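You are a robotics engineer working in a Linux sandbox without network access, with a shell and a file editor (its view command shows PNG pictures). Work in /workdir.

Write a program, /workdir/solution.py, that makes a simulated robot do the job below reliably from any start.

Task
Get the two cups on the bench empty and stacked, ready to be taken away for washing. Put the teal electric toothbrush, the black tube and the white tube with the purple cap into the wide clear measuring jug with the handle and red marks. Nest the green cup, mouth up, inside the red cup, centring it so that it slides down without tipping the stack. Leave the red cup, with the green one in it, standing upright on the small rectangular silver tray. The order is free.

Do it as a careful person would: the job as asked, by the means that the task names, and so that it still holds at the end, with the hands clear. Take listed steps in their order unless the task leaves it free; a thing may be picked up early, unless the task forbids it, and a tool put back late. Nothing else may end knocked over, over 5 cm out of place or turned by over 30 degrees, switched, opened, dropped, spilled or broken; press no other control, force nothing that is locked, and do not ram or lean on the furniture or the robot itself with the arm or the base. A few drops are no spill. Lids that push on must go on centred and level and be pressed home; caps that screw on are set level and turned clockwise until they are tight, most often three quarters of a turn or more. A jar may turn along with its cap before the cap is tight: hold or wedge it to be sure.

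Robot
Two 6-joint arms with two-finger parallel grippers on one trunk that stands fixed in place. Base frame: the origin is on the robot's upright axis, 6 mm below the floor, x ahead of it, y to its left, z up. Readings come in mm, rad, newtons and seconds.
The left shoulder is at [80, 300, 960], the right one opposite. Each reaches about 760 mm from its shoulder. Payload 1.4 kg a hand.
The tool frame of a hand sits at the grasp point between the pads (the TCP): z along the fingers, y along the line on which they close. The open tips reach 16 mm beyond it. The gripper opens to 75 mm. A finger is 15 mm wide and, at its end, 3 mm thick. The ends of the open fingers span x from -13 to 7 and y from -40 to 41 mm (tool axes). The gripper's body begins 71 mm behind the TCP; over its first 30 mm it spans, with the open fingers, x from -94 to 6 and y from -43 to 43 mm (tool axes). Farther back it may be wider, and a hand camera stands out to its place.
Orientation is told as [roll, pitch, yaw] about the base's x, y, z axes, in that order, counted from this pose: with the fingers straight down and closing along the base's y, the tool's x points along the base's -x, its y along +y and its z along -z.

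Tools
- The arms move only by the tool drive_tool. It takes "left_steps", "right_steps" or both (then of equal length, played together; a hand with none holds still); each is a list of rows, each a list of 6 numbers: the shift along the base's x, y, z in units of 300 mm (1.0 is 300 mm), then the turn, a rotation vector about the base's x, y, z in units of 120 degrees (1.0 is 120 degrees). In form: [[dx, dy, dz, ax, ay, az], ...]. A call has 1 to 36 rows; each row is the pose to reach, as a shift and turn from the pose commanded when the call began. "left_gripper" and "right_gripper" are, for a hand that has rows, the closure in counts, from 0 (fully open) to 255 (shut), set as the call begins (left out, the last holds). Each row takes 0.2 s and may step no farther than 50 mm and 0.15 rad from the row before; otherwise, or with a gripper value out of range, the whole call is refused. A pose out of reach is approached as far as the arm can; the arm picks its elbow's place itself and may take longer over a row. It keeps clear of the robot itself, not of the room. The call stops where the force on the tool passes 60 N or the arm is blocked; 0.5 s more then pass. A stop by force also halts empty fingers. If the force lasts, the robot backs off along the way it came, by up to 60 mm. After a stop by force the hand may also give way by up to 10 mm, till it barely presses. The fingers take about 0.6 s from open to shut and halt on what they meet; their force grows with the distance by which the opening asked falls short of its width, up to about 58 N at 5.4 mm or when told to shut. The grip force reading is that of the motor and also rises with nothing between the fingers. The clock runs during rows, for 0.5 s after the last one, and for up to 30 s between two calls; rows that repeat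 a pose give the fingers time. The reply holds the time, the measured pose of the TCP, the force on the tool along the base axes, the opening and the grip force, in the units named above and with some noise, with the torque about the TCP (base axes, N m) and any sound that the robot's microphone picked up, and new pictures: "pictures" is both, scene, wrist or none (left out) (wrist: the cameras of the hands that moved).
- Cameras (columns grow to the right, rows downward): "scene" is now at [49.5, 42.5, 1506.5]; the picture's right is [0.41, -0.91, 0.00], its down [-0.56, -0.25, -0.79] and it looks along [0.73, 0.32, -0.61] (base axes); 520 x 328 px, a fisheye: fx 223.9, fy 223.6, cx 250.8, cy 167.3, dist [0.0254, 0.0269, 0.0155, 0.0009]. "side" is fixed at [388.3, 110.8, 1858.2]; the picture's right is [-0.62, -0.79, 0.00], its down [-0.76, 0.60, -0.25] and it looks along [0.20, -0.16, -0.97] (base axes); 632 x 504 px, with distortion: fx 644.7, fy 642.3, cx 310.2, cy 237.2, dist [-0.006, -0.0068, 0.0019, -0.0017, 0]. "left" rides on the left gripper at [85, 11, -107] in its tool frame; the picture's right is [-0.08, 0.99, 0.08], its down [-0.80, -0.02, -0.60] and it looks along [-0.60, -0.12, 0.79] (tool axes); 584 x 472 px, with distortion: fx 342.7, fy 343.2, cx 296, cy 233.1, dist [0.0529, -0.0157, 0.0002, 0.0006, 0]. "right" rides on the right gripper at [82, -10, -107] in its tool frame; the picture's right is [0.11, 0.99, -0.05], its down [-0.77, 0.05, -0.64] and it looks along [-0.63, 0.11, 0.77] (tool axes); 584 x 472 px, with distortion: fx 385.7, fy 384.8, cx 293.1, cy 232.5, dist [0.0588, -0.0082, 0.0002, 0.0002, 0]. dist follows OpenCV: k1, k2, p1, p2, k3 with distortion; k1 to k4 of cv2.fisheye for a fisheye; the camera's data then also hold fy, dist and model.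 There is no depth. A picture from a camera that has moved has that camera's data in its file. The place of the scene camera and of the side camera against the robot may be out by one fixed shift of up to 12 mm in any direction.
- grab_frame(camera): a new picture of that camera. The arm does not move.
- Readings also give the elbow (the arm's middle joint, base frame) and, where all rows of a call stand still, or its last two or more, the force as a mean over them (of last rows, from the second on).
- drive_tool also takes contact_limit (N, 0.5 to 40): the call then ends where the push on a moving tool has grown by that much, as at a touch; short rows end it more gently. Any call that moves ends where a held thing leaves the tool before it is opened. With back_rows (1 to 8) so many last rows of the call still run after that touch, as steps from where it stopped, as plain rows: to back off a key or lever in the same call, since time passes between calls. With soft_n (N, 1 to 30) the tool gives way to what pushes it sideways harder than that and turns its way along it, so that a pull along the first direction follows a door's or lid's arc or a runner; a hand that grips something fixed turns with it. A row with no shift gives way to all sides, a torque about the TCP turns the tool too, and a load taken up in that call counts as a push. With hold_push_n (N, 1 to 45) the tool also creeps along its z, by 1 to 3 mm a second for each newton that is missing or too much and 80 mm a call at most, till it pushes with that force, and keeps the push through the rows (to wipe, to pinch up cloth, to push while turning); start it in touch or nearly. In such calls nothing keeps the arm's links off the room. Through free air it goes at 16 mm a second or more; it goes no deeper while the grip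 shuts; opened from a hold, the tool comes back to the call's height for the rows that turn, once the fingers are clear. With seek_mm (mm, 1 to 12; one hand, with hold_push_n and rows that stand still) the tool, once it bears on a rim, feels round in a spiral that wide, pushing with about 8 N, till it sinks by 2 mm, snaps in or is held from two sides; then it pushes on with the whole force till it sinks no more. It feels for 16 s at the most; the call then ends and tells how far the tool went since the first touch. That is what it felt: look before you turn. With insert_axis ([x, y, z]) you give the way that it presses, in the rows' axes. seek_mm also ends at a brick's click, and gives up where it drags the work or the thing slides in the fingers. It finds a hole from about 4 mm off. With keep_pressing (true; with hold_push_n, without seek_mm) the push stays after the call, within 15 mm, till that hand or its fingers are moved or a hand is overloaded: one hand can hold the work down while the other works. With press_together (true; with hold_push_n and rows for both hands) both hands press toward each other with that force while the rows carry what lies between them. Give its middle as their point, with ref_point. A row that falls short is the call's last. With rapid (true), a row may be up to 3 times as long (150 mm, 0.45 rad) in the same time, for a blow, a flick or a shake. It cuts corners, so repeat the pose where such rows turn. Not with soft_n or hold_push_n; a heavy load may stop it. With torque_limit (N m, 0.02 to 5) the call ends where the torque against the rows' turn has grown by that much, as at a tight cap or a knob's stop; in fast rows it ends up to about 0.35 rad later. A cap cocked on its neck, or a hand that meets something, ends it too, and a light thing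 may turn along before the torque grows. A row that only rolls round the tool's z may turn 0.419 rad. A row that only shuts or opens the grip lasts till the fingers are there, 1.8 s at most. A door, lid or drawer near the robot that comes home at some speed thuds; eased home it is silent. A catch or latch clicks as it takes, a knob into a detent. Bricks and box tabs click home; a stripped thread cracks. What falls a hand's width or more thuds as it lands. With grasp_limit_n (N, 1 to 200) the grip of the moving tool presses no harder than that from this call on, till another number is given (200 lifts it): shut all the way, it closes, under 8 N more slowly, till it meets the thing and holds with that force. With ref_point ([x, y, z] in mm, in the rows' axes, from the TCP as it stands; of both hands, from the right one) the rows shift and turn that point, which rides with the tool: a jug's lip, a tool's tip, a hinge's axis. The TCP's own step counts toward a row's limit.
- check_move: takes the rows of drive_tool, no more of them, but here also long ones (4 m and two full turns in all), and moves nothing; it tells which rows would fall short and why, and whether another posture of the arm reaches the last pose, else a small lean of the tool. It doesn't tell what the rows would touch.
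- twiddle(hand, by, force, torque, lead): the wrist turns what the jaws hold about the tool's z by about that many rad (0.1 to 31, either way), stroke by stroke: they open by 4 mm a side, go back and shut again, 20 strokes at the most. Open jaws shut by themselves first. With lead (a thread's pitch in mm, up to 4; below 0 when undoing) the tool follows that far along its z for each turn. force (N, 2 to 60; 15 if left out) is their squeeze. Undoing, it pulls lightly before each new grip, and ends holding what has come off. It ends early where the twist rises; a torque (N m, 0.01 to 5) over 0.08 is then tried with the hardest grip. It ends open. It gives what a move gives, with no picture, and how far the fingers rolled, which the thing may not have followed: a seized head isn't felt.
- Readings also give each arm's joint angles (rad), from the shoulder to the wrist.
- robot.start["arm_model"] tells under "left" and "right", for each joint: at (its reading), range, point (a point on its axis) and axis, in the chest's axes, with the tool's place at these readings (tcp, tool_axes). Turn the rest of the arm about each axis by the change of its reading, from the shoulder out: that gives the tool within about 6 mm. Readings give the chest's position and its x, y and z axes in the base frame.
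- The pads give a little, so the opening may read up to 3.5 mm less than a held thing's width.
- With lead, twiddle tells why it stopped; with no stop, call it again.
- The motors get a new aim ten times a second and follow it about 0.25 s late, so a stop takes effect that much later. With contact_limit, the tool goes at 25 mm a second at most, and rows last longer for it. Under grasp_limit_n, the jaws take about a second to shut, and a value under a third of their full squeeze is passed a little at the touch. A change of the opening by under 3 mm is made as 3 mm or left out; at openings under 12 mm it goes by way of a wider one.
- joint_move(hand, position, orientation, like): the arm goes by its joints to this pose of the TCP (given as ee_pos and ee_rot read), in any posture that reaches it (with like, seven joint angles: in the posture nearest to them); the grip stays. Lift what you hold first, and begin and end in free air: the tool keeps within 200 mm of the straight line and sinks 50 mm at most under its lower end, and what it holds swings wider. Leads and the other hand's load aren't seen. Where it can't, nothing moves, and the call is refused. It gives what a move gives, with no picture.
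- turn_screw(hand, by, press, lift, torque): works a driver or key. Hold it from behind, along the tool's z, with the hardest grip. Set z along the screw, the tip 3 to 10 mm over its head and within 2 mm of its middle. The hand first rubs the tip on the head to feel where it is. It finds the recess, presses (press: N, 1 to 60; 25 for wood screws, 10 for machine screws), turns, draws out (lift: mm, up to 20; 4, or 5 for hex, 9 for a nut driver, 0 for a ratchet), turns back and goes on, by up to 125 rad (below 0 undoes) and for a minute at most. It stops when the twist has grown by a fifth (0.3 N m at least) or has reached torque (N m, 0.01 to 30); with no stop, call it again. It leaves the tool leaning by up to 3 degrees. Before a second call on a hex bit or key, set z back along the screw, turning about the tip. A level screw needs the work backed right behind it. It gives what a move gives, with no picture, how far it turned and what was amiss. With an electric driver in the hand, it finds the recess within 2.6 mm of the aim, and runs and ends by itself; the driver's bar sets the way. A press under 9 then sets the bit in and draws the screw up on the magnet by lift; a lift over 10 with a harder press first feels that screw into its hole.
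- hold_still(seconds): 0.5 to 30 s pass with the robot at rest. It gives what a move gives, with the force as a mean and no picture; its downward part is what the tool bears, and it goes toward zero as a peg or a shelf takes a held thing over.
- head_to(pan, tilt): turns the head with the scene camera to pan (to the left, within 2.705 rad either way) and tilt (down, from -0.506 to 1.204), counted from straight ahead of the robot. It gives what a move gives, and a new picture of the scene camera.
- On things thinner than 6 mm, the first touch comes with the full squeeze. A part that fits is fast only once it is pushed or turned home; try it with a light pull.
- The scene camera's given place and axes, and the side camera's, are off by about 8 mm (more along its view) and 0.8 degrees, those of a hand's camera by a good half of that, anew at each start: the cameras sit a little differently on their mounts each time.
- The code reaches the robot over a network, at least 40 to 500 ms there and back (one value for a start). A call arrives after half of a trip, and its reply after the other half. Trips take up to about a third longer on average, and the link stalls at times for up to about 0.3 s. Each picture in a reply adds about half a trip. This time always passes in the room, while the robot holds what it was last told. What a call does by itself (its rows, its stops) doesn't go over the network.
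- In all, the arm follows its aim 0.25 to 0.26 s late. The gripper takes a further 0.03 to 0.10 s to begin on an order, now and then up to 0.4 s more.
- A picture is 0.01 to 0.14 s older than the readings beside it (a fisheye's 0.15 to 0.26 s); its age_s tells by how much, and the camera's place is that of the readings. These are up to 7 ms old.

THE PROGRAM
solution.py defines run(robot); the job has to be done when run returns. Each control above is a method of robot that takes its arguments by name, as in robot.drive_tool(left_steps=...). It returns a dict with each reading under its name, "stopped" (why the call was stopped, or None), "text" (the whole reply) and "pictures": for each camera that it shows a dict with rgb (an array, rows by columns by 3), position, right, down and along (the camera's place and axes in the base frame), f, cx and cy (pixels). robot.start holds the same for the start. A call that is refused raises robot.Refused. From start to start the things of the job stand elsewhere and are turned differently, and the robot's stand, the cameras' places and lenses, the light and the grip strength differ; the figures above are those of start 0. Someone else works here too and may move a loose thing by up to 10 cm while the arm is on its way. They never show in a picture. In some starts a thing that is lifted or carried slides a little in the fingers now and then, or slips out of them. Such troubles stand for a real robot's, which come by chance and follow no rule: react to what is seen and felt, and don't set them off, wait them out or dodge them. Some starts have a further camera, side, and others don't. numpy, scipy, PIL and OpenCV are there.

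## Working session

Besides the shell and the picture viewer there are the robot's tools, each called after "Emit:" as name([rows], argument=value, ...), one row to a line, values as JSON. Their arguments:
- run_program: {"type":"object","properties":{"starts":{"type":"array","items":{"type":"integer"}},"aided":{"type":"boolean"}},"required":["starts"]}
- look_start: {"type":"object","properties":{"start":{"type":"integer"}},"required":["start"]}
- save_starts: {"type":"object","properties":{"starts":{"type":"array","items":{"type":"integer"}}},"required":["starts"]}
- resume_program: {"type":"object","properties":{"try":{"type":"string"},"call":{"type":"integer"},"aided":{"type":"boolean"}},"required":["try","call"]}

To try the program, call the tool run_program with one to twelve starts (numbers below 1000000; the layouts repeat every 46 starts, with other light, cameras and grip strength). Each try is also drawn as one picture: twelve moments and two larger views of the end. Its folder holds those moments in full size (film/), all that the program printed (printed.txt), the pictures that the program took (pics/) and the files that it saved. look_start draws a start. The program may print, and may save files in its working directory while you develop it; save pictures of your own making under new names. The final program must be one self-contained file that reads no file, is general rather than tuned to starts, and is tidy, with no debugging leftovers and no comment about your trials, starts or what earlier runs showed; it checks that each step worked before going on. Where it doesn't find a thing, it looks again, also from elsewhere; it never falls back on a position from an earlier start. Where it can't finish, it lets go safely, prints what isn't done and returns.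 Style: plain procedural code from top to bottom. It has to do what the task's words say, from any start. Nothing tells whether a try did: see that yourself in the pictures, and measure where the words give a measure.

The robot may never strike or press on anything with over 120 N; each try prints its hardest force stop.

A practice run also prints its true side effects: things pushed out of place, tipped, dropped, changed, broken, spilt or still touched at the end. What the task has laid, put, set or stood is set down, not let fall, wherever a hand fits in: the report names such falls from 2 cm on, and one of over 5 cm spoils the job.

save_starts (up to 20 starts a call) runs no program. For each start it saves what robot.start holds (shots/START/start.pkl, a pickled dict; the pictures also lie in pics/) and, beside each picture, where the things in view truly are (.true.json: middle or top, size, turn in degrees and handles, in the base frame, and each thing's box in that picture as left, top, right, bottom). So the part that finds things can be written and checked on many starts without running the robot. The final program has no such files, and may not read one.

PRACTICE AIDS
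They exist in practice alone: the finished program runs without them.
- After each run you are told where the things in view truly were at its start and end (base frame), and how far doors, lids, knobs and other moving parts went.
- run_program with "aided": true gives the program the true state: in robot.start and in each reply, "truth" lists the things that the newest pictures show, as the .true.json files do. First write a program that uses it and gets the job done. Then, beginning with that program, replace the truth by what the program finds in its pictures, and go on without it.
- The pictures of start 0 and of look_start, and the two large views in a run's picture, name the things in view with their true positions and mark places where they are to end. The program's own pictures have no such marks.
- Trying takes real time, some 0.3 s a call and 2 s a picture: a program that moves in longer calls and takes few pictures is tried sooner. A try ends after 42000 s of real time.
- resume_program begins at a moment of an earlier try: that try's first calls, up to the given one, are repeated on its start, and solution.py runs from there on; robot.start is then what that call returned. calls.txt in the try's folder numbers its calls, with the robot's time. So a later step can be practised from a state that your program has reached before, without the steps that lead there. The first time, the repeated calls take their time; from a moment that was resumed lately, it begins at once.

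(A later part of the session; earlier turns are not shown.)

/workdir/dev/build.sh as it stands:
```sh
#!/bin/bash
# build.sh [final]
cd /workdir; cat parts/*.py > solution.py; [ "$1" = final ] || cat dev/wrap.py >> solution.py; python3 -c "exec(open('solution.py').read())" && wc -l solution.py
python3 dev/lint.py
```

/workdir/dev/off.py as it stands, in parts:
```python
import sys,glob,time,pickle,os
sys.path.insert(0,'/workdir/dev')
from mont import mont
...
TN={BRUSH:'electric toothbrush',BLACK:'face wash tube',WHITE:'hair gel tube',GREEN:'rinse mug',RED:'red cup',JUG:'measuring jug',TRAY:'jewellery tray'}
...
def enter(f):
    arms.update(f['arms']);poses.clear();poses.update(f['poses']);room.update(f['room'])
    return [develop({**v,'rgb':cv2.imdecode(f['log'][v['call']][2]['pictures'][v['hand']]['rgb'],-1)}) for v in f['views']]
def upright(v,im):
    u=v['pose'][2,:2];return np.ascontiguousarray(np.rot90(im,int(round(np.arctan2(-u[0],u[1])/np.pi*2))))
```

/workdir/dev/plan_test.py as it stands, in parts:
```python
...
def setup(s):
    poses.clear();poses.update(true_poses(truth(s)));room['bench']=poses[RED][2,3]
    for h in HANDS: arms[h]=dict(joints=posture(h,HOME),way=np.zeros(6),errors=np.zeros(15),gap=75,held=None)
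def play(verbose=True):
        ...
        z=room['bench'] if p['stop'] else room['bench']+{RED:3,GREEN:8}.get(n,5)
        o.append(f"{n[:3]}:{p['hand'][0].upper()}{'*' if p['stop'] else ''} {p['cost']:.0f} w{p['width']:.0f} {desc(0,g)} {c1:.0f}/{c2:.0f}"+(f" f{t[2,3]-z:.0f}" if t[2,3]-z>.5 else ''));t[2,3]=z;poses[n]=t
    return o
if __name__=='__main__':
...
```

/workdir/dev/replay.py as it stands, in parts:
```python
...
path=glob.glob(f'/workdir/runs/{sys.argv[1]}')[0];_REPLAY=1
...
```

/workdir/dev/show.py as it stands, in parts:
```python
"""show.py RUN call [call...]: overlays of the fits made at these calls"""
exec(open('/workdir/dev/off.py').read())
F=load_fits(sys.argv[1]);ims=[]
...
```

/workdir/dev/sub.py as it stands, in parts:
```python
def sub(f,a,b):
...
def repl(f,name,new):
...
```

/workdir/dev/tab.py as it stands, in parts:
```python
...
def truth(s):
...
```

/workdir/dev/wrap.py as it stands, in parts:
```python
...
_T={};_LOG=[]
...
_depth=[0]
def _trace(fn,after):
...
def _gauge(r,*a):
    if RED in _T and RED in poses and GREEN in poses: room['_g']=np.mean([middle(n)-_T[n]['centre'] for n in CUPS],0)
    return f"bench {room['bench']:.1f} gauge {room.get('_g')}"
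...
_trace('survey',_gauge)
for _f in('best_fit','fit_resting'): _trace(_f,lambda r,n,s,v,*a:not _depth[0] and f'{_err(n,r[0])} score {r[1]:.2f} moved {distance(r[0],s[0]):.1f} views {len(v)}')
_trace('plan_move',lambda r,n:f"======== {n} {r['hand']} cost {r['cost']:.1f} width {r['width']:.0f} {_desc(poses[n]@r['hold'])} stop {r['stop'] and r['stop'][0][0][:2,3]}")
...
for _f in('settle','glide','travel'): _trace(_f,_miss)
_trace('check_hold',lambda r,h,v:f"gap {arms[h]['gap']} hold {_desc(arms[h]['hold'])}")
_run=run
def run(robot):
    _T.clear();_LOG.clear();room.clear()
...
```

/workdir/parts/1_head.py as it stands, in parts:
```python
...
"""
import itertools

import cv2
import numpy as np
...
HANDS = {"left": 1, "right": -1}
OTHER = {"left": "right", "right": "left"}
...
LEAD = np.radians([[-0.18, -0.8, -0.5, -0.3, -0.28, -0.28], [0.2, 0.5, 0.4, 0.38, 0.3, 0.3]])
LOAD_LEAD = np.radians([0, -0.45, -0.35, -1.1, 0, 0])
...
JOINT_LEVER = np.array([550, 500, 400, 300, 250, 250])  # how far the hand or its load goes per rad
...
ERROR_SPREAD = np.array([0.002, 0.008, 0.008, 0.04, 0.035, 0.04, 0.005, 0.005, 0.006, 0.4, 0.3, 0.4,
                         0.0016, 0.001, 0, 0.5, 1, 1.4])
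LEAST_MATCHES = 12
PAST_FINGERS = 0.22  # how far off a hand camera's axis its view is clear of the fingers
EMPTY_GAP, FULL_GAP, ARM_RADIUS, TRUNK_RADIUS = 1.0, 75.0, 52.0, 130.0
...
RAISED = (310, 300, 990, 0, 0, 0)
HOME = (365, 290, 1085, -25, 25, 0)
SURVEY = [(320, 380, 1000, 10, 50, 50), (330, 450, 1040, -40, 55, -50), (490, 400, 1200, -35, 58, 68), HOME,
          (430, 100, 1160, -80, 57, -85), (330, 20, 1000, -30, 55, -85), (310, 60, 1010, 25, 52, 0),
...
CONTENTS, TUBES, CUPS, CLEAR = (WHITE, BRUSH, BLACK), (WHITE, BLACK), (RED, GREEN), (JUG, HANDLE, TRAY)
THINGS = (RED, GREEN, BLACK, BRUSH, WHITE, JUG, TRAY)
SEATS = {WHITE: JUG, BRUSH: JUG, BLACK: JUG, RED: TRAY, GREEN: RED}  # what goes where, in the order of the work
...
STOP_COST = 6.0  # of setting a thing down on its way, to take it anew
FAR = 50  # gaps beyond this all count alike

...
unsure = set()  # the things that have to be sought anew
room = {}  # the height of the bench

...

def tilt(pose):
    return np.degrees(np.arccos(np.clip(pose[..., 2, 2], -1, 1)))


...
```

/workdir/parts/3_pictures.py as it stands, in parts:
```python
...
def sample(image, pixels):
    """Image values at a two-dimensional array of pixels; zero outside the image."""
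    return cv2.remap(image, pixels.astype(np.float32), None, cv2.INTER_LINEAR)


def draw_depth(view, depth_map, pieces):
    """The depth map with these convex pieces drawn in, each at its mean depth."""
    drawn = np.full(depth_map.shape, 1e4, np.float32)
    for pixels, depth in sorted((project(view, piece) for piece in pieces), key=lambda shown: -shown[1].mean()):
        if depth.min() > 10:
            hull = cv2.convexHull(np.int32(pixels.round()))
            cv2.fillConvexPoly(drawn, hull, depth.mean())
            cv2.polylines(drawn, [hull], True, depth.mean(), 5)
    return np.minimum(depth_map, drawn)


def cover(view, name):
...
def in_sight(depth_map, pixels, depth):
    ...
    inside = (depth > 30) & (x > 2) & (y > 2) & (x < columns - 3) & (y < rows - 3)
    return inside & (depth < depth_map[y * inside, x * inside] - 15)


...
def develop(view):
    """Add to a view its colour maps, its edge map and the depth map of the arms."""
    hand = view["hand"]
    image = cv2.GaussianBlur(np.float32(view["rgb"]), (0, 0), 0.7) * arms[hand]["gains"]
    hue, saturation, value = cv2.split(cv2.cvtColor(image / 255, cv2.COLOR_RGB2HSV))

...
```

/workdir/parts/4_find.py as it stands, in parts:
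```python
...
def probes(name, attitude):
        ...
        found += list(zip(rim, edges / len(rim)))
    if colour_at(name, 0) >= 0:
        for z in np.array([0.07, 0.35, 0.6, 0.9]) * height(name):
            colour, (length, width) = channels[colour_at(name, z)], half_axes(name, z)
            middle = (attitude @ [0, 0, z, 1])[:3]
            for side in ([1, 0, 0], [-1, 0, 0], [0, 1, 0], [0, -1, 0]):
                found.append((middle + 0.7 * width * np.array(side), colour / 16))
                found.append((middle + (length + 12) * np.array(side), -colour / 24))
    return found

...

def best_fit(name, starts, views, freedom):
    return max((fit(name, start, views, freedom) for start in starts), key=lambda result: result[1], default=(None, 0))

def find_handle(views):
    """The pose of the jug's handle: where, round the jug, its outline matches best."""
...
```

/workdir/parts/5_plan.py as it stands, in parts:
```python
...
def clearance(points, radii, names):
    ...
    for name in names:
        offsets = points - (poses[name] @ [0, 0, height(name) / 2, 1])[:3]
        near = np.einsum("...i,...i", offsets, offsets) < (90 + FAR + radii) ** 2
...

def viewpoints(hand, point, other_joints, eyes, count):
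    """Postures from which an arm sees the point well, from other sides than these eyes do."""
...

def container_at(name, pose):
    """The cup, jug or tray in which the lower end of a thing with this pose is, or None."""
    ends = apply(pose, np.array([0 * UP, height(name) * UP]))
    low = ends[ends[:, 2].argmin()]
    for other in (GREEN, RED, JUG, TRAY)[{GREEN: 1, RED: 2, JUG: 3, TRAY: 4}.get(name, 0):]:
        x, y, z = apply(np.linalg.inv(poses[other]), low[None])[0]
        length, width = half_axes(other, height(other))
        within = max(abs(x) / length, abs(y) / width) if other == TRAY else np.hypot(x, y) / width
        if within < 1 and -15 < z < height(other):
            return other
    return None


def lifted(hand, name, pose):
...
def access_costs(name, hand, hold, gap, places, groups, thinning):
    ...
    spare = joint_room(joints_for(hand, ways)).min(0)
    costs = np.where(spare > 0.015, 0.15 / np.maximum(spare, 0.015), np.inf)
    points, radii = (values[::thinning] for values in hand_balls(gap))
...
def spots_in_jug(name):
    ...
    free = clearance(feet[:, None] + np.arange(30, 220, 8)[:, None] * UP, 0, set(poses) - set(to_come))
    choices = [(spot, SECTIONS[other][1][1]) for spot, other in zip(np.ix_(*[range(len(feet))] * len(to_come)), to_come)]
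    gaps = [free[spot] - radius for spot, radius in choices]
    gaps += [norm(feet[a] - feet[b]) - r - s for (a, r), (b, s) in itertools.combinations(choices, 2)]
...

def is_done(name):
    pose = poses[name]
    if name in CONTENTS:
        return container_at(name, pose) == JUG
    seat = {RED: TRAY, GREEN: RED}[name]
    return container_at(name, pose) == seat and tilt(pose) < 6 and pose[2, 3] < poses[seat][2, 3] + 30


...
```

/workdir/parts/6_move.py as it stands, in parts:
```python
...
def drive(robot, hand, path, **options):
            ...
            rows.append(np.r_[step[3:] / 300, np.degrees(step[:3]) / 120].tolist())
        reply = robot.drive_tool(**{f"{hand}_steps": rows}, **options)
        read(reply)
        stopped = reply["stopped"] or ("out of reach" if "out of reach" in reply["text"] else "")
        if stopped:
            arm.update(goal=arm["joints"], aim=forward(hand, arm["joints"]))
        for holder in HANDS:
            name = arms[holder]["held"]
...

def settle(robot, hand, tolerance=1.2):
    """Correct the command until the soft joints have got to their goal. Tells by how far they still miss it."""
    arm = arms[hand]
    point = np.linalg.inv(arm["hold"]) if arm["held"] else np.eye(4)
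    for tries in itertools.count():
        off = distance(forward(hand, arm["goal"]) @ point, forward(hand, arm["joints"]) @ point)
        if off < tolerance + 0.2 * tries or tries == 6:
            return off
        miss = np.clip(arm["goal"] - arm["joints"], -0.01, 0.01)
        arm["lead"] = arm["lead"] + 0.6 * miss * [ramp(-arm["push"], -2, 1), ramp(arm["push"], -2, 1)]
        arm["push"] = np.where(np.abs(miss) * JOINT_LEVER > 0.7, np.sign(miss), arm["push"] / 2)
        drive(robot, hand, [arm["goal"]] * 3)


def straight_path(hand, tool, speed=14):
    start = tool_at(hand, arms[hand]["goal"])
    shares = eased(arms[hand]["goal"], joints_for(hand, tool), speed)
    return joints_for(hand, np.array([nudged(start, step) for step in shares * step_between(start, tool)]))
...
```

View /tmp/a.png

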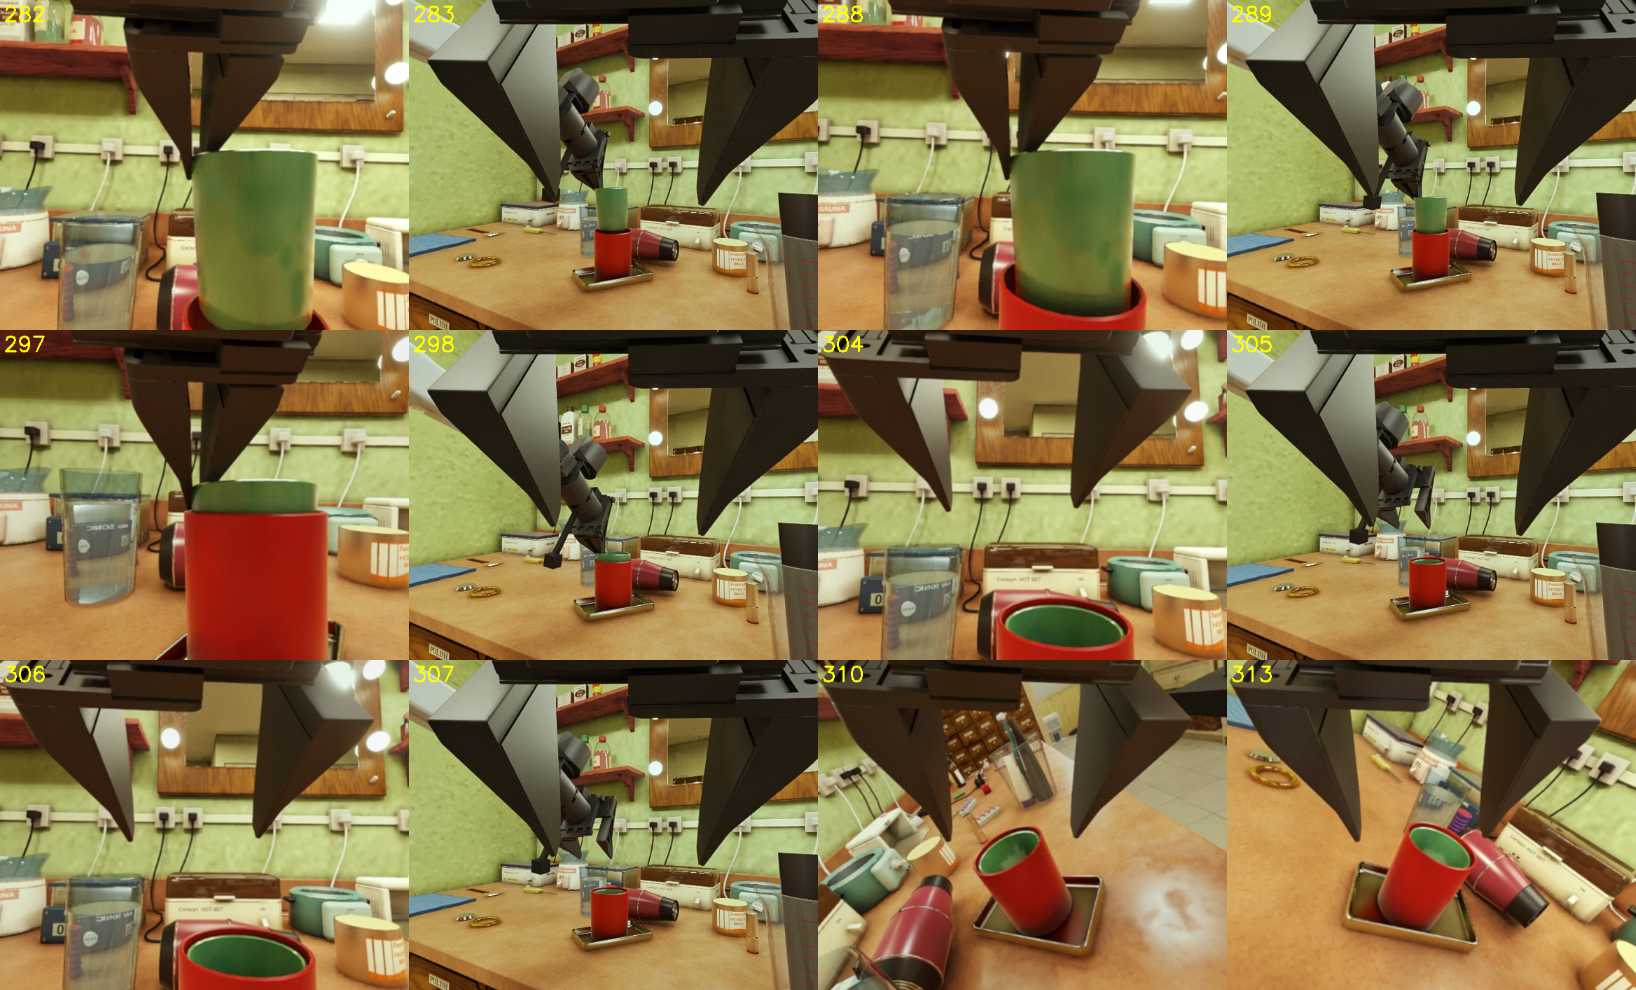

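```bash
cd /workdir && python3 - <<'EOF'
import sys;sys.path.insert(0,'dev')
from sub import *
f='parts/3_pictures.py'
repl(f,'draw_depth','''
def draw_depth(view, depth_map, pieces):
    """The depth map with these convex pieces drawn in, each at its least depth."""
    drawn = np.full(depth_map.shape, 1e4, np.float32)
    for pixels, depth in sorted((project(view, piece) for piece in pieces), key=lambda shown: -shown[1].min()):
        if depth.min() > 10:
            hull = cv2.convexHull(np.int32(pixels.round()))
            cv2.fillConvexPoly(drawn, hull, depth.min())
            cv2.polylines(drawn, [hull], True, depth.min(), 3)
    return np.minimum(depth_map, drawn)
''')
sub(f,"depth_map[y * inside, x * inside] - 15)","depth_map[y * inside, x * inside])")
sub(f,'''    """Add to a view its colour maps, its edge map and the depth map of the arms."""
    hand = view["hand"]
    image = cv2.GaussianBlur(np.float32(view["rgb"]), (0, 0), 0.7) * arms[hand]["gains"]''','''    """Add to a view its colour maps and its edge map."""
    image = cv2.GaussianBlur(np.float32(view["rgb"]), (0, 0), 0.7) * arms[view["hand"]]["gains"]''')
sub(f,'''.astype(np.float32)

    pieces = arm_pieces(hand, *view["arms"][hand])[:7] + arm_pieces(OTHER[hand], *view["arms"][OTHER[hand]])
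    view["depth"] = draw_depth(view, np.full(image.shape[:2], 1e4, np.float32), pieces)
''','''.astype(np.float32)
    return view


def situate(view):
    """Add to a view its camera's true pose and the depth map of the arms."""
    hand = view["hand"]
    view["pose"] = camera_pose(view)
    pieces = arm_pieces(hand, *view["arms"][hand])[:7] + arm_pieces(OTHER[hand], *view["arms"][OTHER[hand]])
    view["depth"] = draw_depth(view, np.full(view["rgb"].shape[:2], 1e4, np.float32), pieces)
''')

f='parts/4_find.py'
sub(f,'''    if colour_at(name, 0) >= 0:
        for z in np.array([0.07, 0.35, 0.6, 0.9]) * height(name):
            colour, (length, width) = channels[colour_at(name, z)], half_axes(name, z)
            middle = (attitude @ [0, 0, z, 1])[:3]
            for side in ([1, 0, 0], [-1, 0, 0], [0, 1, 0], [0, -1, 0]):
                found.append((middle + 0.7 * width * np.array(side), colour / 16))
                found.append((middle + (length + 12) * np.array(side), -colour / 24))
''','''    if name not in CLEAR:
        across = attitude[:3, 1]
        sides = [across, -across, np.cross(across, UP), np.cross(UP, across)][:4 if tilt(attitude) < 45 else 2]
        for z, side in itertools.product(np.array([0.07, 0.35, 0.6, 0.9]) * height(name), sides):
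            colour, (length, width) = channels[colour_at(name, z)], half_axes(name, z)
            found.append((on_axis(attitude, z) + 0.7 * width * side, colour / 16))
            found.append((on_axis(attitude, z) + (length + 12) * side, -colour / 24))
''')
sub(f,'''def best_fit(''','''def leaning(z):
    """The attitudes in which a thing at this height can lean on a rim."""
    headings = turn("z", np.radians(np.arange(0, 360, 20)))
    return np.concatenate([shift(z * UP) @ headings @ turn("y", np.radians(lean)) for lean in (12, 22, 32)])


def lying(name):
    """The attitudes in which a thing can lie on the bench."""
    headings = turn("z", np.radians(np.arange(0, 360, 7.5)))
    return shift((room["bench"] + SECTIONS[name][1][1]) * UP) @ headings @ turn("y", np.pi / 2)


def best_fit(''')
sub(f,'''def find_handle(views):''','''def is_nested(views):
    """Whether the views from above show green in the red cup's mouth, and all the red rim round it."""
    top, shares = height(RED), []
    mouth = ring(RED, top - 2, 24) * [0.3, 0.3, 1]
    rims = [ring(RED, top + up, 24) * [scale, scale, 1] for up in (-3, 0, 3) for scale in (0.9, 0.95, 1)]
    for view in views:
        pixels, depth = project(view, apply(poses[RED], np.array([mouth, *rims])))
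        if unit(view["pose"][:3, 3] - on_axis(poses[RED], top))[2] > 0.25:
            seen, colours = in_sight(view["depth"], pixels, depth).all(0), sample(view["colours"], pixels) / 255
            if seen.mean() > 0.7:
                shares.append([colours[0, seen, colour_at(GREEN, 0)].mean(),
                               colours[1:, seen, colour_at(RED, 0)].max(0).mean()])
    return bool(shares) and all(np.median(shares, 0) > [0.4, 0.7])


def find_handle(views):''')
sub('parts/1_head.py','''def tilt(pose):''','''def on_axis(pose, z):
    """The point at this height on a thing's axis, or those at several."""
    return pose[:3, 3] + np.multiply.outer(z, pose[:3, 2])


def tilt(pose):''')

f='parts/5_plan.py'
sub(f,"points - (poses[name] @ [0, 0, height(name) / 2, 1])[:3]","points - on_axis(poses[name], height(name) / 2)")
repl(f,'viewpoints','''
def viewpoints(hand, name, pose, other_joints, eyes):
    """Postures, one after another, from which an arm sees a thing at this pose well, and not as these eyes do."""
    points = on_axis(pose, np.array([0.15, 0.5, 1]) * height(name))
    point = points[1]
    heading, pitch, roll, reach = np.array(list(itertools.product(
        range(-120, 121, 10), range(35, 80, 10), range(0, 360, 30), (290, 340, 400, 470, 550, 640, 740)))).T
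    cameras = shift(point) @ pointing(heading, pitch, roll) @ shift(-reach[:, None] * UP) @ turn("x", -PAST_FINGERS)
    joints = joints_for(hand, cameras @ np.linalg.inv(arms[hand]["mount"]))
    balls = arm_balls(hand, joints)[:, :7]
    usable = (joint_room(joints) > 0.08) & (balls[..., 2].min(1) > room["bench"] + 170) & (reach > 2 * height(name) - 50)
    usable &= (np.abs(balls[..., 1]).max(1) < 520) & (balls[..., 0].min(1) > 180)
    joints, places = joints[usable], cameras[usable, :3, 3]
    sight = np.linspace(points[:, None], places, 20, axis=2)
    past_arm = KDTree(arm_balls(OTHER[hand], other_joints[-1])[1:]).query(sight)[0].min(2) - ARM_RADIUS
    past_things = clearance(sight[:, :, 1:], 0, set(poses) - {name, container_at(name, pose), *CLEAR})
    costs = 100 * ramp(arm_clearance(hand, joints, other_joints), 45, 0)
    costs += 1.5 * (ramp(past_things, 20, 0) + ramp(past_arm, 20, -10)).mean(0)

    def knowledge(eye):
        ray = unit(eye - point)
        return (np.eye(3) - ray[..., None] * ray[..., None, :]) / (300 ** 2 + norm(eye - point)[..., None, None] ** 2)

    known = sum((knowledge(eye) for eye in eyes), np.eye(3) / 2000 ** 2)
    for _ in range(min(len(joints), 6)):
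        doubt = np.trace(np.linalg.inv(known + knowledge(places)), axis1=1, axis2=2)
        best = np.argmin(costs + np.log(doubt) + 0.05 * norm(joints - arms[hand]["joints"]))
        yield joints[best]
        known += knowledge(places[best])
        costs += ramp(norm(unit(places - point) - unit(places[best] - point)), 0.6, 0.1)
''')
repl(f,'container_at','''
def container_at(name, pose):
    """The cup, jug or tray in which the lower end of a thing with this pose is, or None."""
    low = on_axis(pose, [0 if pose[2, 2] > 0 else height(name)])
    for other in CONTAINERS[CONTAINERS.index(name) + 1 if name in CONTAINERS else 0:]:
        if other in poses:
            x, y, z = apply(np.linalg.inv(poses[other]), low)[0]
            length, width = half_axes(other, height(other))
            within = max(abs(x) / length, abs(y) / width) if other == TRAY else np.hypot(x, y) / width
            if within < 1 and -15 < z < height(other):
                return other
    return None
''')
sub(f,"0.15 / np.maximum(spare, 0.015), np.inf)","0.15 / np.maximum(spare, 0.015) + 10 * ramp(spare, 0.08, 0), np.inf)")
sub(f,'''    choices = [(spot, SECTIONS[other][1][1]) for spot, other in zip(np.ix_(*[range(len(feet))] * len(to_come)), to_come)]
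''','''    choices = list(zip(np.ix_(*[range(len(feet))] * len(to_come)), [SECTIONS[other][1][1] for other in to_come]))
''')
repl(f,'is_done','''
def is_done(name):
    seat = SEATS[name]
    if name not in poses or container_at(name, poses[name]) != seat:
        return False
    return name in CONTENTS or tilt(poses[name]) < 6 and poses[name][2, 3] < poses[seat][2, 3] + 25
''')
f='parts/1_head.py'
sub(f,'''THINGS = (RED,''','''CONTAINERS = (GREEN, RED, JUG, TRAY)
THINGS = (RED,''')
sub(f,'''room = {} ''','''troubles = Counter()  # per thing: how often a step with it has failed
room = {} ''')
sub(f,"import itertools\n","import itertools\nfrom collections import Counter\n")
sub(f,'''FAR = 50 ''','''PATIENCE = 6  # failed steps after which a thing is given up
FAR = 50 ''')
sub(f,"LEAST_MATCHES = 12\n","LEAST_MATCHES, LEAST_MEETING = 12, 400  # features in a pair of pictures, and in a good calibration\n")

f='parts/6_move.py'
repl(f,'settle','''
def settle(robot, hand, tolerance=1.2):
    """Correct the command until the soft joints have got to their goal. Tells whether they are free to get there."""
    arm = arms[hand]
    point, lead = np.linalg.inv(arm["hold"]) if arm["held"] else np.eye(4), arm["lead"]
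    for tries in range(7):
        off = distance(forward(hand, arm["goal"]) @ point, forward(hand, arm["joints"]) @ point)
        if off < tolerance + 0.2 * tries or off > 20 or tries == 6:
            break
        miss = np.clip(arm["goal"] - arm["joints"], -0.01, 0.01)
        arm["lead"] = arm["lead"] + 0.6 * miss * [ramp(-arm["push"], -2, 1), ramp(arm["push"], -2, 1)]
        arm["push"] = np.where(np.abs(miss) * JOINT_LEVER > 0.7, np.sign(miss), arm["push"] / 2)
        drive(robot, hand, [arm["goal"]] * 3)
    if off > 7:
        arm["lead"] = lead
    return off <= 7
''')
sub(f,'''        reply = robot.drive_tool(**{f"{hand}_steps": rows}, **options)
''','''        try:
            reply = robot.drive_tool(**{f"{hand}_steps": rows}, **options)
        except robot.Refused as refusal:
            arm.update(goal=arm["joints"], aim=began)
            raise Trouble(f"the {hand} arm: {refusal}") from refusal
''')
EOF
cat > parts/7_act.py <<'EOF'
# ---------------------------------------------------------------- keeping track of the things

def snap(robot, hand):
    return make_view(hand, robot.grab_frame(camera=hand)["pictures"][hand])


def look(robot, hands=HANDS):
    return [situate(develop(snap(robot, hand))) for hand in hands]


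def upright(name, pose):
    """The upright pose with the same middle."""
    foot = on_axis(pose, height(name) / 2) - height(name) / 2 * UP
    return shift(foot) @ turn("z", np.arctan2(pose[1, 0], pose[0, 0]))


def fit_resting(name, starts, views, slide):
    """Fit a thing that is not held. It is taken to stand upright unless leaning fits clearly better."""
    if name == GREEN and RED not in unsure and is_nested(views):
        return poses[RED] @ shift(FLOOR[RED] * UP), 1.0
    pose, score = best_fit(name, starts, views, resting_freedom(name, slide, 0 if name in CLEAR else slide))
    if score and name not in CLEAR and tilt(pose) < 15:
        plumb, plumb_score = best_fit(name, [upright(name, pose), upright(name, starts[0])], views,
                                      resting_freedom(name, slide))
        if plumb_score > 0.85 * score:
            return plumb, plumb_score
    return pose, score


def locate(name, views, area):
    """Seek a thing all over an area: standing or, unless it is plainly found so, leaning or lying."""
    z = room["bench"] + (5 if name in (BRUSH, BLACK) else 0)
    starts = search(name, views, standing(name, z), area) + ([poses[name]] if name in poses else [])
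    pose, score = fit_resting(name, starts, views, 6)
    for attitudes in [leaning(z + 8)] * (name in CONTENTS) + [lying(name)] * (name not in CLEAR):
        if score < SURE[name] + 0.15:
            starts = [start @ turn("z", spin) for start in search(name, views, attitudes, area, 3)
                      for spin in ((0, 1, 2) if name in TUBES else (0,))]
            pose, score = max((pose, score), fit_resting(name, starts, views, 8), key=lambda result: result[1])
    if score > SURE[name]:
        if name in poses and distance(pose, poses[name]) > 10:
            unsure.update(other for other in loose() if other in poses and container_at(other, poses[other]) == name)
        poses[name] = pose
        unsure.discard(name)
        if name == JUG:
            poses[HANDLE] = find_handle(views)


def survey(robot):
    """Calibrate the arms from a round of pictures by each, and find the bench and the things in them."""
    views = []
    for hand, arm in arms.items():
        own = []
        for named in SURVEY:
            swing(robot, hand, [posture(hand, named)])
            own.append(snap(robot, hand))
        swing(robot, hand, [posture(hand, HOME)])
        arm["gains"] = white_balance(own)
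        views += [develop(view) for view in own]
        arm["camera_offset"] = find_camera_offset(own)
        arm["mount"] = camera_mount(own[0])
    if calibrate(views) < LEAST_MEETING:
        raise Trouble("the arms can't be calibrated")
    views = [situate(view) for view in views]
    starts = [start for z in BENCH_HEIGHTS for start in search(RED, views[::2], standing(RED, z), SEARCH_AREA, 1)]
    pose, score = best_fit(RED, starts, views, resting_freedom(RED, 10, rise=10))
    if score < SURE[RED]:
        raise Trouble(f"the {RED} can't be found")
    room["bench"] = pose[2, 3]
    for name in THINGS:
        locate(name, views, SEARCH_AREA)


def watch(robot, hand, name, pose, coming=(), eyes=()):
    """Bring one arm to view after view of a thing at this pose, out of the way of the other arm's coming postures."""
    corners = [arms[OTHER[hand]]["joints"], *coming]
    other_joints = np.concatenate([np.linspace(a, b, 6) for a, b in zip(corners, corners[1:] + corners[-1:])])
    routes = (route(hand, joints) for joints in viewpoints(hand, name, pose, other_joints, eyes))
    for postures in itertools.islice((postures for postures in routes if postures is not None), 2):
        swing(robot, hand, postures)
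        yield look(robot, [hand])[0]


def look_round(robot, name):
    """Views of the place where a thing was last seen, from several sides, by the hands that are free."""
    views = []
    for hand in HANDS:
        if not arms[hand]["held"] and name in poses:
            views += watch(robot, hand, name, poses[name], eyes=[view["pose"][:3, 3] for view in views])
    return views


def look_everywhere(robot):
    """Views of the whole bench by the hands that are free, from higher up each time."""
    views = []
    for hand, named in itertools.product(HANDS, SURVEY):
        joints = posture(hand, np.add(named, np.array([-8, 0, 12, 0, -2, 0]) * min(troubles.total() + 1, 5)))
        postures = None if arms[hand]["held"] or joint_room(joints) < 0.03 else route(hand, joints)
        if postures is not None:
            swing(robot, hand, postures)
            views += look(robot, [hand])
    return views


def find_again(robot, name):
    """Look for a thing round where it was, and then everywhere."""
    views = []
    if name in poses:
        views = look(robot) + look_round(robot, name)
        check_things(views)
        area = np.repeat(poses[name][:2, 3], 2) + [-160, 160, -160, 160]
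        for other in THINGS:
            if other in unsure:
                locate(other, views, area)
    if name in unsure:
        locate(name, views + look_everywhere(robot), SEARCH_AREA)
    if name in unsure:
        troubles[name] += 2
        raise Trouble(f"the {name} can't be found")


def shown_length(name, views):
    """How much of a thing's outline these views show."""
    found = [measure_outline(name, poses[name], view, cover(view, name), 0) for view in views]
    return sum(one[4] for one in found if one)


def loose():
    """The things that are neither held nor given up."""
    return [name for name in THINGS if troubles[name] < PATIENCE and all(arm["held"] != name for arm in arms.values())]


def check_things(views, wanted=()):
    """Mark the things that are not where they were. The wanted ones must show, and their poses are refitted."""
    for name in loose():
        if name not in unsure and (name in wanted or shown_length(name, views) > 300):
            pose, score = fit_resting(name, [poses[name]], views, 2.5)
            if score < SURE[name] * (1 if name in wanted else 0.85):
                unsure.add(name)
            elif name in wanted:
                if name == JUG:
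                    poses[HANDLE] = pose @ np.linalg.inv(poses[JUG]) @ poses[HANDLE]
                poses[name] = pose


def confirm(views, wanted=()):
    check_things(views, wanted)
    missing = [name for name in loose() if name in unsure]
    if missing:
        raise Trouble("not seen where expected: " + ", ".join(missing))


# ---------------------------------------------------------------- the job

def arrive(robot, hand, tools, name, pose):
    """Bring a hand to the first of these tool poses, and take pictures of a thing at this pose with both hands."""
    postures = joints_for(hand, np.array(tools))
    eye = (tools[0] @ arms[hand]["mount"])[:3, 3]
    watched = watch(robot, OTHER[hand], name, pose, [*postures, postures[0]], [eye])
    before = next(watched, None)
    if before is None:
        raise Trouble(f"the {OTHER[hand]} arm finds no place to watch from")
    confirm([before])
    travel(robot, hand, postures[0])
    return look(robot) + list(watched)


def pick_up(robot, name, plan):
    """Take hold of a thing and lift it clear."""
    hand, hold, width = plan["hand"], plan["hold"], plan["width"]
    arm = arms[hand]
    planned = poses[name] @ hold
    set_fingers(robot, hand, opening(width, GRASP_SPARE))
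    tools = [planned @ STANDOFF, planned, lifted(hand, name, poses[name]) @ hold]
    confirm(arrive(robot, hand, tools, name, poses[name]), [name])
    glide(robot, hand, poses[name] @ hold @ shift(-28 * UP))
    settle(robot, hand, 2)
    confirm(look(robot), [name])
    glide(robot, hand, poses[name] @ hold, 10)
    if not settle(robot, hand):
        unsure.add(name)
        raise Trouble(f"the {hand} hand can't get at the {name}")
    set_fingers(robot, hand, 0, GRIP_FORCE[name])
    if not max(width - 25, EMPTY_GAP) < arm["gap"] < width + 15:
        unsure.add(name)
        set_fingers(robot, hand, opening(max(width, arm["gap"]), RELEASE_SPARE))
        raise Trouble(f"the fingers missed the {name}")
    arm.update(held=name, hold=np.linalg.inv(poses[name]) @ tool_now(hand), stop=plan["stop"], lead=LEAD + LOAD_LEAD,
               taken=tool_now(hand), raised=lifted(hand, name, poses[name]) @ hold)
    glide(robot, hand, arm["raised"])
    settle(robot, hand, 5)
    check_hold(hand, look(robot), 0.05)


def check_hold(hand, views, margin):
    """Refit how the held thing sits in the hand, if that betters the score by the margin. Tells whether it does."""
    arm = arms[hand]
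    name, tool = arm["held"], tool_now(hand)
    old_score = fit(name, poses[name], views, np.zeros((1, 6)))[1]
    slips = [(0, 0)] if old_score > SURE[name] + 0.2 else itertools.product((0, -0.12, 0.12, -0.25, 0.25), (0, 10))
    starts = [shift(-sunk * UP) @ tool @ turn("y", angle) @ np.linalg.inv(arm["hold"]) for angle, sunk in slips]
    pose, score = best_fit(name, starts, views, held_freedom(poses[name], tool))
    if score < max(SURE[name], old_score + margin):
        return False
    poses[name], arm["hold"] = pose, np.linalg.inv(pose) @ tool
    return True


def let_go(robot, hand):
    unload(hand)
    set_fingers(robot, hand, opening(arms[hand]["gap"], RELEASE_SPARE))
    draw_back(robot, hand)


def put_back(robot, hand):
    """Return the held thing to where it was taken from."""
    arm = arms[hand]
    travel(robot, hand, joints_for(hand, arm["raised"]))
    settle(robot, hand)
    glide(robot, hand, arm["taken"], 8)
    unsure.add(arm["held"])
    let_go(robot, hand)


def choose_target(robot, hand):
    """Where to let go of the held thing: at its planned stop or its place, or else at any free spot."""
    arm = arms[hand]
    name = arm["held"]
    for targets in (arm["stop"], goals(name), stops_at(name, shift(free_spots(name)))):
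        if targets and len(targets[0]):
            cost, target = best_place(name, hand, arm["hold"], arm["gap"], *targets)
            if np.isfinite(cost):
                return target
    put_back(robot, hand)
    raise Trouble(f"the {name} can't be set down as it is held")


def lower(robot, hand, target):
    """Line the held thing up over its target, and lower it there in stages, checking that it goes in."""
    arm = arms[hand]
    name = arm["held"]
    hover, seat = lifted(hand, name, target), container_at(name, target)
    travel(robot, hand, joints_for(hand, hover @ arm["hold"]))
    for pose, tolerance in ((shift(-8 * UP) @ hover, 1.2), (nudged(hover, step_between(hover, target) * 0.4), 2),
                            (shift(6 * UP) @ target, 2)):
        for _ in range(2):
            glide(robot, hand, pose @ arm["hold"])
            free = settle(robot, hand, tolerance)
            views = look(robot)
            slid = check_hold(hand, views, 0.1)
            check_things(views)
            if not free or distance(poses[name], pose) > 15 or seat in unsure:
                glide(robot, hand, lifted(hand, name, poses[name]) @ arm["hold"] if container_at(name, poses[name])
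                      else hover @ arm["hold"])
                raise Trouble(f"the {name} doesn't go in")
            if not slid:
                break
    glide(robot, hand, shift((0 if name in FALLS and seat else -2) * UP) @ target @ arm["hold"], 5)


def put_down(robot, hand):
    """Carry the held thing over its place, look at both anew, set it down and check that it stays."""
    arm = arms[hand]
    name = arm["held"]
    planned = choose_target(robot, hand)
    seat, hover = container_at(name, planned), lifted(hand, name, planned)
    views = arrive(robot, hand, [hover @ arm["hold"], planned @ arm["hold"]], name, shift(-50 * UP) @ hover)
    check_hold(hand, views, -0.02)
    confirm(views, [seat] + [other for other in CONTENTS if seat == JUG and is_done(other)])
    target = choose_target(robot, hand)
    if distance(planned, target) < 60:
        lower(robot, hand, target)
        let_go(robot, hand)
        confirm(look(robot), [name, RED] if seat == RED else [name])


def attempt(name, step, *arguments):
    """Try a step, and count a failure against the named thing."""
    try:
        step(*arguments)
    except Trouble as trouble:
        troubles[name] += 1
        print("Trouble:", trouble)


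def can_be_done(name):
    """Whether a thing and its seat are still in play; the cups have to be empty, and the red one in place first."""
    if name in CUPS and any(other in poses and container_at(other, poses[other]) == name for other in SEATS):
        return False
    return max(troubles[name], troubles[SEATS[name]]) < PATIENCE and (name != GREEN or is_done(RED))


def next_step(robot):
    """Do the next step of the job. Tells whether there was one."""
    for hand, arm in arms.items():
        if not arm["held"] and arm["gap"] < FULL_GAP - 3:
            attempt(hand, draw_back, robot, hand)
    for name in loose():
        if name in unsure:
            attempt(name, find_again, robot, name)
            return True
    for hand, arm in arms.items():
        if arm["held"]:
            attempt(arm["held"], put_down if can_be_done(arm["held"]) else put_back, robot, hand)
            return troubles[arm["held"]] < 2 * PATIENCE
    for name in SEATS:
        if can_be_done(name) and not is_done(name):
            plan = plan_move(name)
            if np.isfinite(plan["cost"]):
                troubles[name] += 0.5  # so that nothing is carried to and fro for ever
                attempt(name, pick_up, robot, name, plan)
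                return True
    return False


def inspect(robot):
    """Look at the jug and the cups from several sides, and mark what isn't where it should be."""
    for group in ((JUG, *CONTENTS), (RED, GREEN, TRAY)):
        check_things(look_round(robot, group[0]), group)


def begin(robot):
    """Lift both hands well above the bench, and survey it."""
    for named, hand in itertools.product((RAISED, HOME), HANDS):
        swing(robot, hand, [posture(hand, named)])
    survey(robot)


def run(robot):
    for record in (poses, troubles, room):
        record.clear()
    unsure.update(THINGS)
    for hand in HANDS:
        arms[hand] = {"way": np.zeros(6), "push": np.zeros(6), "lead": LEAD, "held": None}
        set_errors(hand, np.zeros(len(ERROR_SPREAD)))
    read(robot.start)
    for hand, arm in arms.items():
        arm.update(goal=arm["joints"], aim=forward(hand, arm["joints"]))

    while "bench" not in room and troubles["bench"] < 3:
        attempt("bench", begin, robot)
    if "bench" in room:
        while next_step(robot):
            while next_step(robot):
                pass
            attempt("bench", inspect, robot)
        for hand in HANDS:
            attempt(hand, travel, robot, hand, posture(hand, HOME))

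    undone = [f"the {name} in the {seat}" for name, seat in SEATS.items() if name in unsure or not is_done(name)]
    print("Not done: " + ", ".join(undone) if undone else "Done.")
EOF
python3 - <<'EOF'
import sys;sys.path.insert(0,'/workdir/dev')
from sub import *
sub('dev/wrap.py',"room['_g']=np.mean([middle(n)-_T[n]['centre'] for n in CUPS],0)","room['_g']=np.mean([on_axis(poses[n],height(n)/2)-_T[n]['centre'] for n in CUPS],0)")
sub('dev/wrap.py',"not _depth[0] and f'{_err","not _depth[0] and r[0] is not None and f'{_err")
sub('dev/wrap.py',"""lambda r,h,v:f"gap""","""lambda r,h,v,m:f"{r} gap""")
sub('dev/wrap.py',"_run=run\n","""_trace('is_nested',lambda r,v:r and 'yes')
def print(*a,_p=print): _p(*a,*([f'@{len(_LOG)-1}'] if a[0]=='Trouble:' else []))
_run=run
""")
sub('dev/off.py',"return [develop({**v,","return [situate(develop({**v,")
sub('dev/off.py',"['rgb'],-1)}) for v","['rgb'],-1)})) for v")
sub('dev/off.py',"def upright(v,im):","def middle(n): return on_axis(poses[n],height(n)/2)\ndef turned_up(v,im):")
sub('dev/show.py',"upright(v,","turned_up(v,")
sub('dev/plan_test.py',"gap=75,held=None)","gap=75,held=None);set_errors(h,np.zeros(18))")
sub('dev/plan_test.py',"t[2,3]=z;poses[n]=t","""t[2,3]=z;poses[n]=t
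        if p['stop']: o[-1]+=f" at {t[:2,3]} "+str(min((round(norm(np.subtract(x['centre'][:2],t[:2,3]))-max(x['size'][:2])/2),k) for k,x in truth(s).items() if k not in TN.values() and 'toothbrush' not in k and 'centre' in x and 'size' in x))""")
EOF
dev/build.sh; (OMP_NUM_THREADS=1 python3 dev/plan_test.py "range(0,36,2)" & OMP_NUM_THREADS=1 python3 dev/plan_test.py "range(1,36,2)"; wait) | sort -n
```

```text
1555 solution.py
undefined [] unused ['build_edges'] long [805]
0 whi:R 11 w47 h57p50 9/3 f5 | too:R 3 w8 h62p85 50/16 | bla:R 7 w55 h19p85 5/9 | red:L 5 w6 h-42p50 24/50 | gre:L 20 w5 h-48p55 50/3 f20 32s
1 whi:R 11 w14 h53p45 12/5 f10 | too:R 3 w8 h37p80 50/16 | bla:L* 11 w53 h-22p70 16/33 at [520.   5.] (318, 'lipstick cap') | bla:R 3 w14 h30p75 50/9 | red:L 4 w6 h-21p50 30/50 | gre:L 18 w4 h-39p40 50/3 f20 46s
2 whi:R 9 w47 h58p45 30/3 f5 | too:R 3 w8 h10p80 50/17 | bla:R 8 w55 h-5p85 5/14 | red:L 5 w6 h-50p50 28/50 | gre:L 19 w4 h-50p45 50/3 f20 31s
3 whi:R 10 w47 h50p50 30/3 f5 | too:R 3 w8 h43p85 50/16 | bla:L 5 w55 h13p80 15/19 | red:L 4 w6 h-26p50 31/50 | gre:L 19 w4 h-41p45 50/3 f20 42s
4 whi:R 11 w47 h52p55 43/3 f10 | too:R 3 w8 h35p85 50/16 | bla:R 10 w55 h22p95 4/14 | red:L 8 w7 h-33p60 12/50 | gre:L 20 w5 h1p55 50/3 f20 27s
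5 whi:R 10 w47 h75p50 35/3 f5 | too:R 3 w8 h37p85 50/16 | bla:R 11 w55 h17p85 5/19 | red:L 8 w7 h-38p60 25/50 | gre:L 19 w4 h-7p45 50/3 f20 33s
6 whi:R 9 w47 h31p45 18/3 f5 | too:R 3 w8 h53p80 50/17 | bla:R 9 w55 h6p85 6/16 | red:R* 22 w9 h25p65 17/24 at [645. -20.] (182, 'lipstick cap') | red:L 7 w7 h-17p60 32/50 | gre:L 20 w5 h-49p55 50/3 f20 32s
7 whi:R 9 w47 h-20p40 30/5 f5 | too:R 3 w8 h55p80 50/17 | bla:R 8 w55 h-14p85 5/10 | red:L 8 w7 h-37p60 19/50 | gre:L 19 w4 h-45p45 50/3 f20 36s
8 whi:R 9 w15 h7p40 20/4 f10 | too:R 3 w8 h54p80 50/16 | bla:R 7 w55 h-6p85 5/16 | red:L 8 w7 h-29p60 23/50 | gre:L 19 w4 h-46p45 50/3 f20 35s
9 whi:R 11 w14 h9p50 27/4 f10 | too:R 3 w8 h8p85 50/16 | bla:R 11 w55 h2p85 5/14 | red:L 5 w6 h-51p50 24/50 | gre:L 19 w4 h-44p45 50/3 f20 33s
10 whi:R 9 w47 h39p45 50/4 f5 | too:R 3 w8 h54p80 50/17 | bla:R 6 w55 h16p80 15/9 | red:R* 16 w7 h19p60 32/11 at [620.  30.] (248, 'gold bangle') | red:L 4 w6 h-17p50 45/50 | gre:L 20 w5 h-48p55 50/3 f20 29s
11 whi:R 11 w14 h33p50 50/4 f10 | too:R 3 w8 h20p85 50/16 | bla:R 12 w55 h6p85 5/16 | red:L 8 w7 h-63p60 15/50 | gre:L 19 w4 h-40p45 50/3 f20 26s
12 whi:R 9 w47 h2p40 47/5 f5 | too:R 3 w8 h37p80 50/17 | bla:R 9 w55 h-1p85 5/14 | red:L 8 w7 h-40p60 31/50 | gre:L 19 w4 h-47p45 50/3 f20 34s
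13 whi:R 9 w47 h-1p40 22/5 f5 | too:R 3 w8 h43p80 50/17 | bla:R 6 w55 h0p85 16/10 | red:R 8 w7 h3p60 50/50 | gre:L 19 w4 h-49p45 50/3 f20 32s
14 whi:R 9 w47 h48p45 50/4 f5 | too:R 3 w8 h3p80 50/17 | bla:R 5 w55 h16p80 15/9 | red:L 9 w7 h-23p60 11/50 | gre:L 19 w4 h-49p40 50/3 f20 37s
15 whi:R 11 w14 h2p50 43/4 f10 | too:R 3 w8 h3p85 50/16 | bla:R 8 w55 h2p85 5/15 | red:L 7 w7 h-21p60 30/50 | gre:L 19 w4 h-49p45 50/3 f20 26s
16 whi:R 11 w14 h34p50 38/4 f10 | too:R 3 w8 h22p90 50/16 | bla:R 10 w7 h66p95 28/4 | red:L 4 w6 h-45p50 18/50 | gre:L 19 w4 h-6p40 50/3 f20 30s
17 whi:R 10 w14 h14p50 50/4 f10 | too:R 3 w8 h37p85 50/16 | bla:L* 14 w55 h-7p80 15/50 at [595.   5.] (319, 'lipstick cap') | bla:R 5 w55 h-0p90 47/14 | red:L 14 w9 h-30p65 8/42 | gre:L* 27 w4 h-7p40 50/50 at [570.  80.] (261, 'gold bangle') | gre:L* 27 w4 h-4p40 50/50 at [595. 105.] (232, 'gold bangle') | gre:L* 27 w4 h-36p40 50/50 at [620. 130.] (206, 'gold bangle') | gre:L* 27 w4 h-4p45 50/50 at [645. 130.] (206, 'gold bangle') | gre:L* 28 w5 h-30p55 50/50 at [670. 130.] (209, 'gold bangle') 29s
18 whi:R 11 w47 h43p50 10/3 f5 | too:R 3 w8 h37p85 50/16 | bla:L* 13 w13 h-64p95 37/30 at [620. -20.] (230, 'lipstick cap') | bla:R 4 w7 h-0p90 40/12 | red:L 8 w7 h-21p60 22/50 | gre:L 20 w5 h-33p55 50/3 f20 38s
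19 whi:R 9 w47 h33p40 30/5 f5 | too:R 3 w8 h-0p80 50/17 | bla:R 5 w55 h-17p80 15/14 | red:L 8 w7 h-32p60 16/50 | gre:L 20 w5 h-54p55 50/3 f20 31s
20 whi:R 16 w13 h11p60 31/3 f15 | too:R 3 w8 h40p85 50/15 | bla:R 7 w55 h33p95 19/11 | red:L 13 w9 h-30p65 25/42 | gre:L 19 w4 h-44p45 50/3 f20 27s
21 whi:R 11 w47 h30p50 47/3 f5 | too:R 3 w8 h59p85 50/16 | bla:R 7 w13 h72p85 50/6 | red:L 7 w7 h-25p60 37/50 | gre:L 19 w4 h-17p45 50/3 f20 25s
22 whi:R 15 w47 h6p60 13/3 f15 | too:R 3 w8 h13p85 50/16 | bla:R 12 w55 h12p85 5/9 | red:L 7 w7 h-19p60 32/50 | gre:L 20 w5 h-21p55 50/3 f20 25s
23 whi:R 10 w15 h3p40 50/4 f5 | too:R 3 w8 h41p85 50/16 | bla:L* 13 w53 h-10p70 16/50 at [570.  30.] (309, 'red nail tips') | bla:R 5 w55 h-0p90 50/9 | red:L 5 w6 h-55p50 16/47 | gre:L 19 w4 h-35p45 50/3 f20 33s
24 whi:R 9 w15 h3p35 25/6 f5 | too:R 3 w8 h0p80 50/17 | bla:R 6 w55 h-0p80 15/9 | red:R 5 w6 h41p50 31/49 | gre:L 19 w4 h-52p40 50/3 f20 32s
25 whi:R 8 w15 h31p35 47/6 f5 | too:R 3 w8 h48p80 50/16 | bla:R 4 w53 h15p75 35/9 | red:R* 12 w6 h10p50 50/50 at [545. -95.] (219, 'lipstick') | red:L 4 w6 h-47p50 50/50 | gre:L 20 w5 h-46p55 50/3 f20 34s
26 whi:R 11 w14 h50p50 50/4 f10 | too:R 3 w8 h40p85 50/16 | bla:R 7 w55 h14p95 22/12 | red:L 8 w7 h-41p60 24/50 | gre:L 19 w4 h-36p45 50/3 f20 23s
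27 whi:R 14 w47 h-29p60 50/3 f15 | too:R 3 w8 h36p85 50/16 | bla:L* 14 w55 h-10p80 15/50 at [545. 155.] (239, 'gold bangle') | bla:R 4 w7 h30p95 38/12 | red:L 9 w7 h-25p60 21/50 | gre:L 18 w4 h-40p40 50/3 f20 26s
28 whi:R 9 w47 h39p45 30/3 f5 | too:R 3 w8 h17p80 50/17 | bla:R 8 w55 h0p85 8/14 | red:R* 20 w9 h33p65 29/21 at [620.  55.] (268, 'gold bangle') | red:L 4 w6 h-9p50 50/50 | gre:L 19 w4 h-19p45 50/3 f20 30s
29 whi:R 10 w47 h30p50 21/3 f5 | too:R 3 w8 h41p85 50/16 | bla:R 7 w55 h14p95 12/14 | red:L 5 w6 h-63p50 21/49 | gre:L 18 w4 h-3p40 50/3 f20 29s
30 whi:R 9 w47 h81p45 44/4 f5 | too:R 3 w8 h6p80 50/17 | bla:R 5 w55 h10p80 17/14 | red:R* 15 w6 h35p50 24/22 at [645. -20.] (297, 'gold bangle') | red:L 8 w7 h-33p60 25/50 | gre:L 23 w6 h-4p65 34/3 f20 29s
31 whi:R 10 w14 h-11p45 50/5 f10 | too:R 3 w8 h54p85 50/16 | bla:R 6 w55 h20p90 22/13 | red:R 10 w7 h37p60 20/50 | gre:L 19 w4 h-46p45 50/3 f20 30s
32 whi:R 9 w47 h-4p45 42/4 f5 | too:R 3 w8 h13p80 50/17 | bla:R 6 w55 h27p80 15/9 | red:L 7 w7 h-20p60 31/50 | gre:L 19 w4 h-47p45 50/3 f20 28s
33 whi:R 9 w47 h-32p45 31/4 f5 | too:R 3 w8 h-4p80 50/17 | bla:R 6 w55 h1p80 15/14 | red:R 8 w7 h50p60 23/50 | gre:L 19 w4 h-48p45 50/3 f20 30s
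34 whi:R 10 w15 h39p40 30/4 f10 | too:R 3 w8 h48p80 50/16 | bla:R 7 w55 h-7p85 5/16 | red:R* 17 w7 h28p60 20/32 at [620.  55.] (266, 'nail polish') | red:L 5 w6 h-39p50 50/50 | gre:L 21 w5 h-26p55 50/3 f20 30s
35 whi:R 9 w15 h5p40 38/4 f10 | too:R 3 w8 h49p80 50/16 | bla:R 4 w55 h-5p75 25/20 | red:R 9 w7 h22p60 45/50 | gre:L 20 w5 h-53p55 50/3 f20 31s
```

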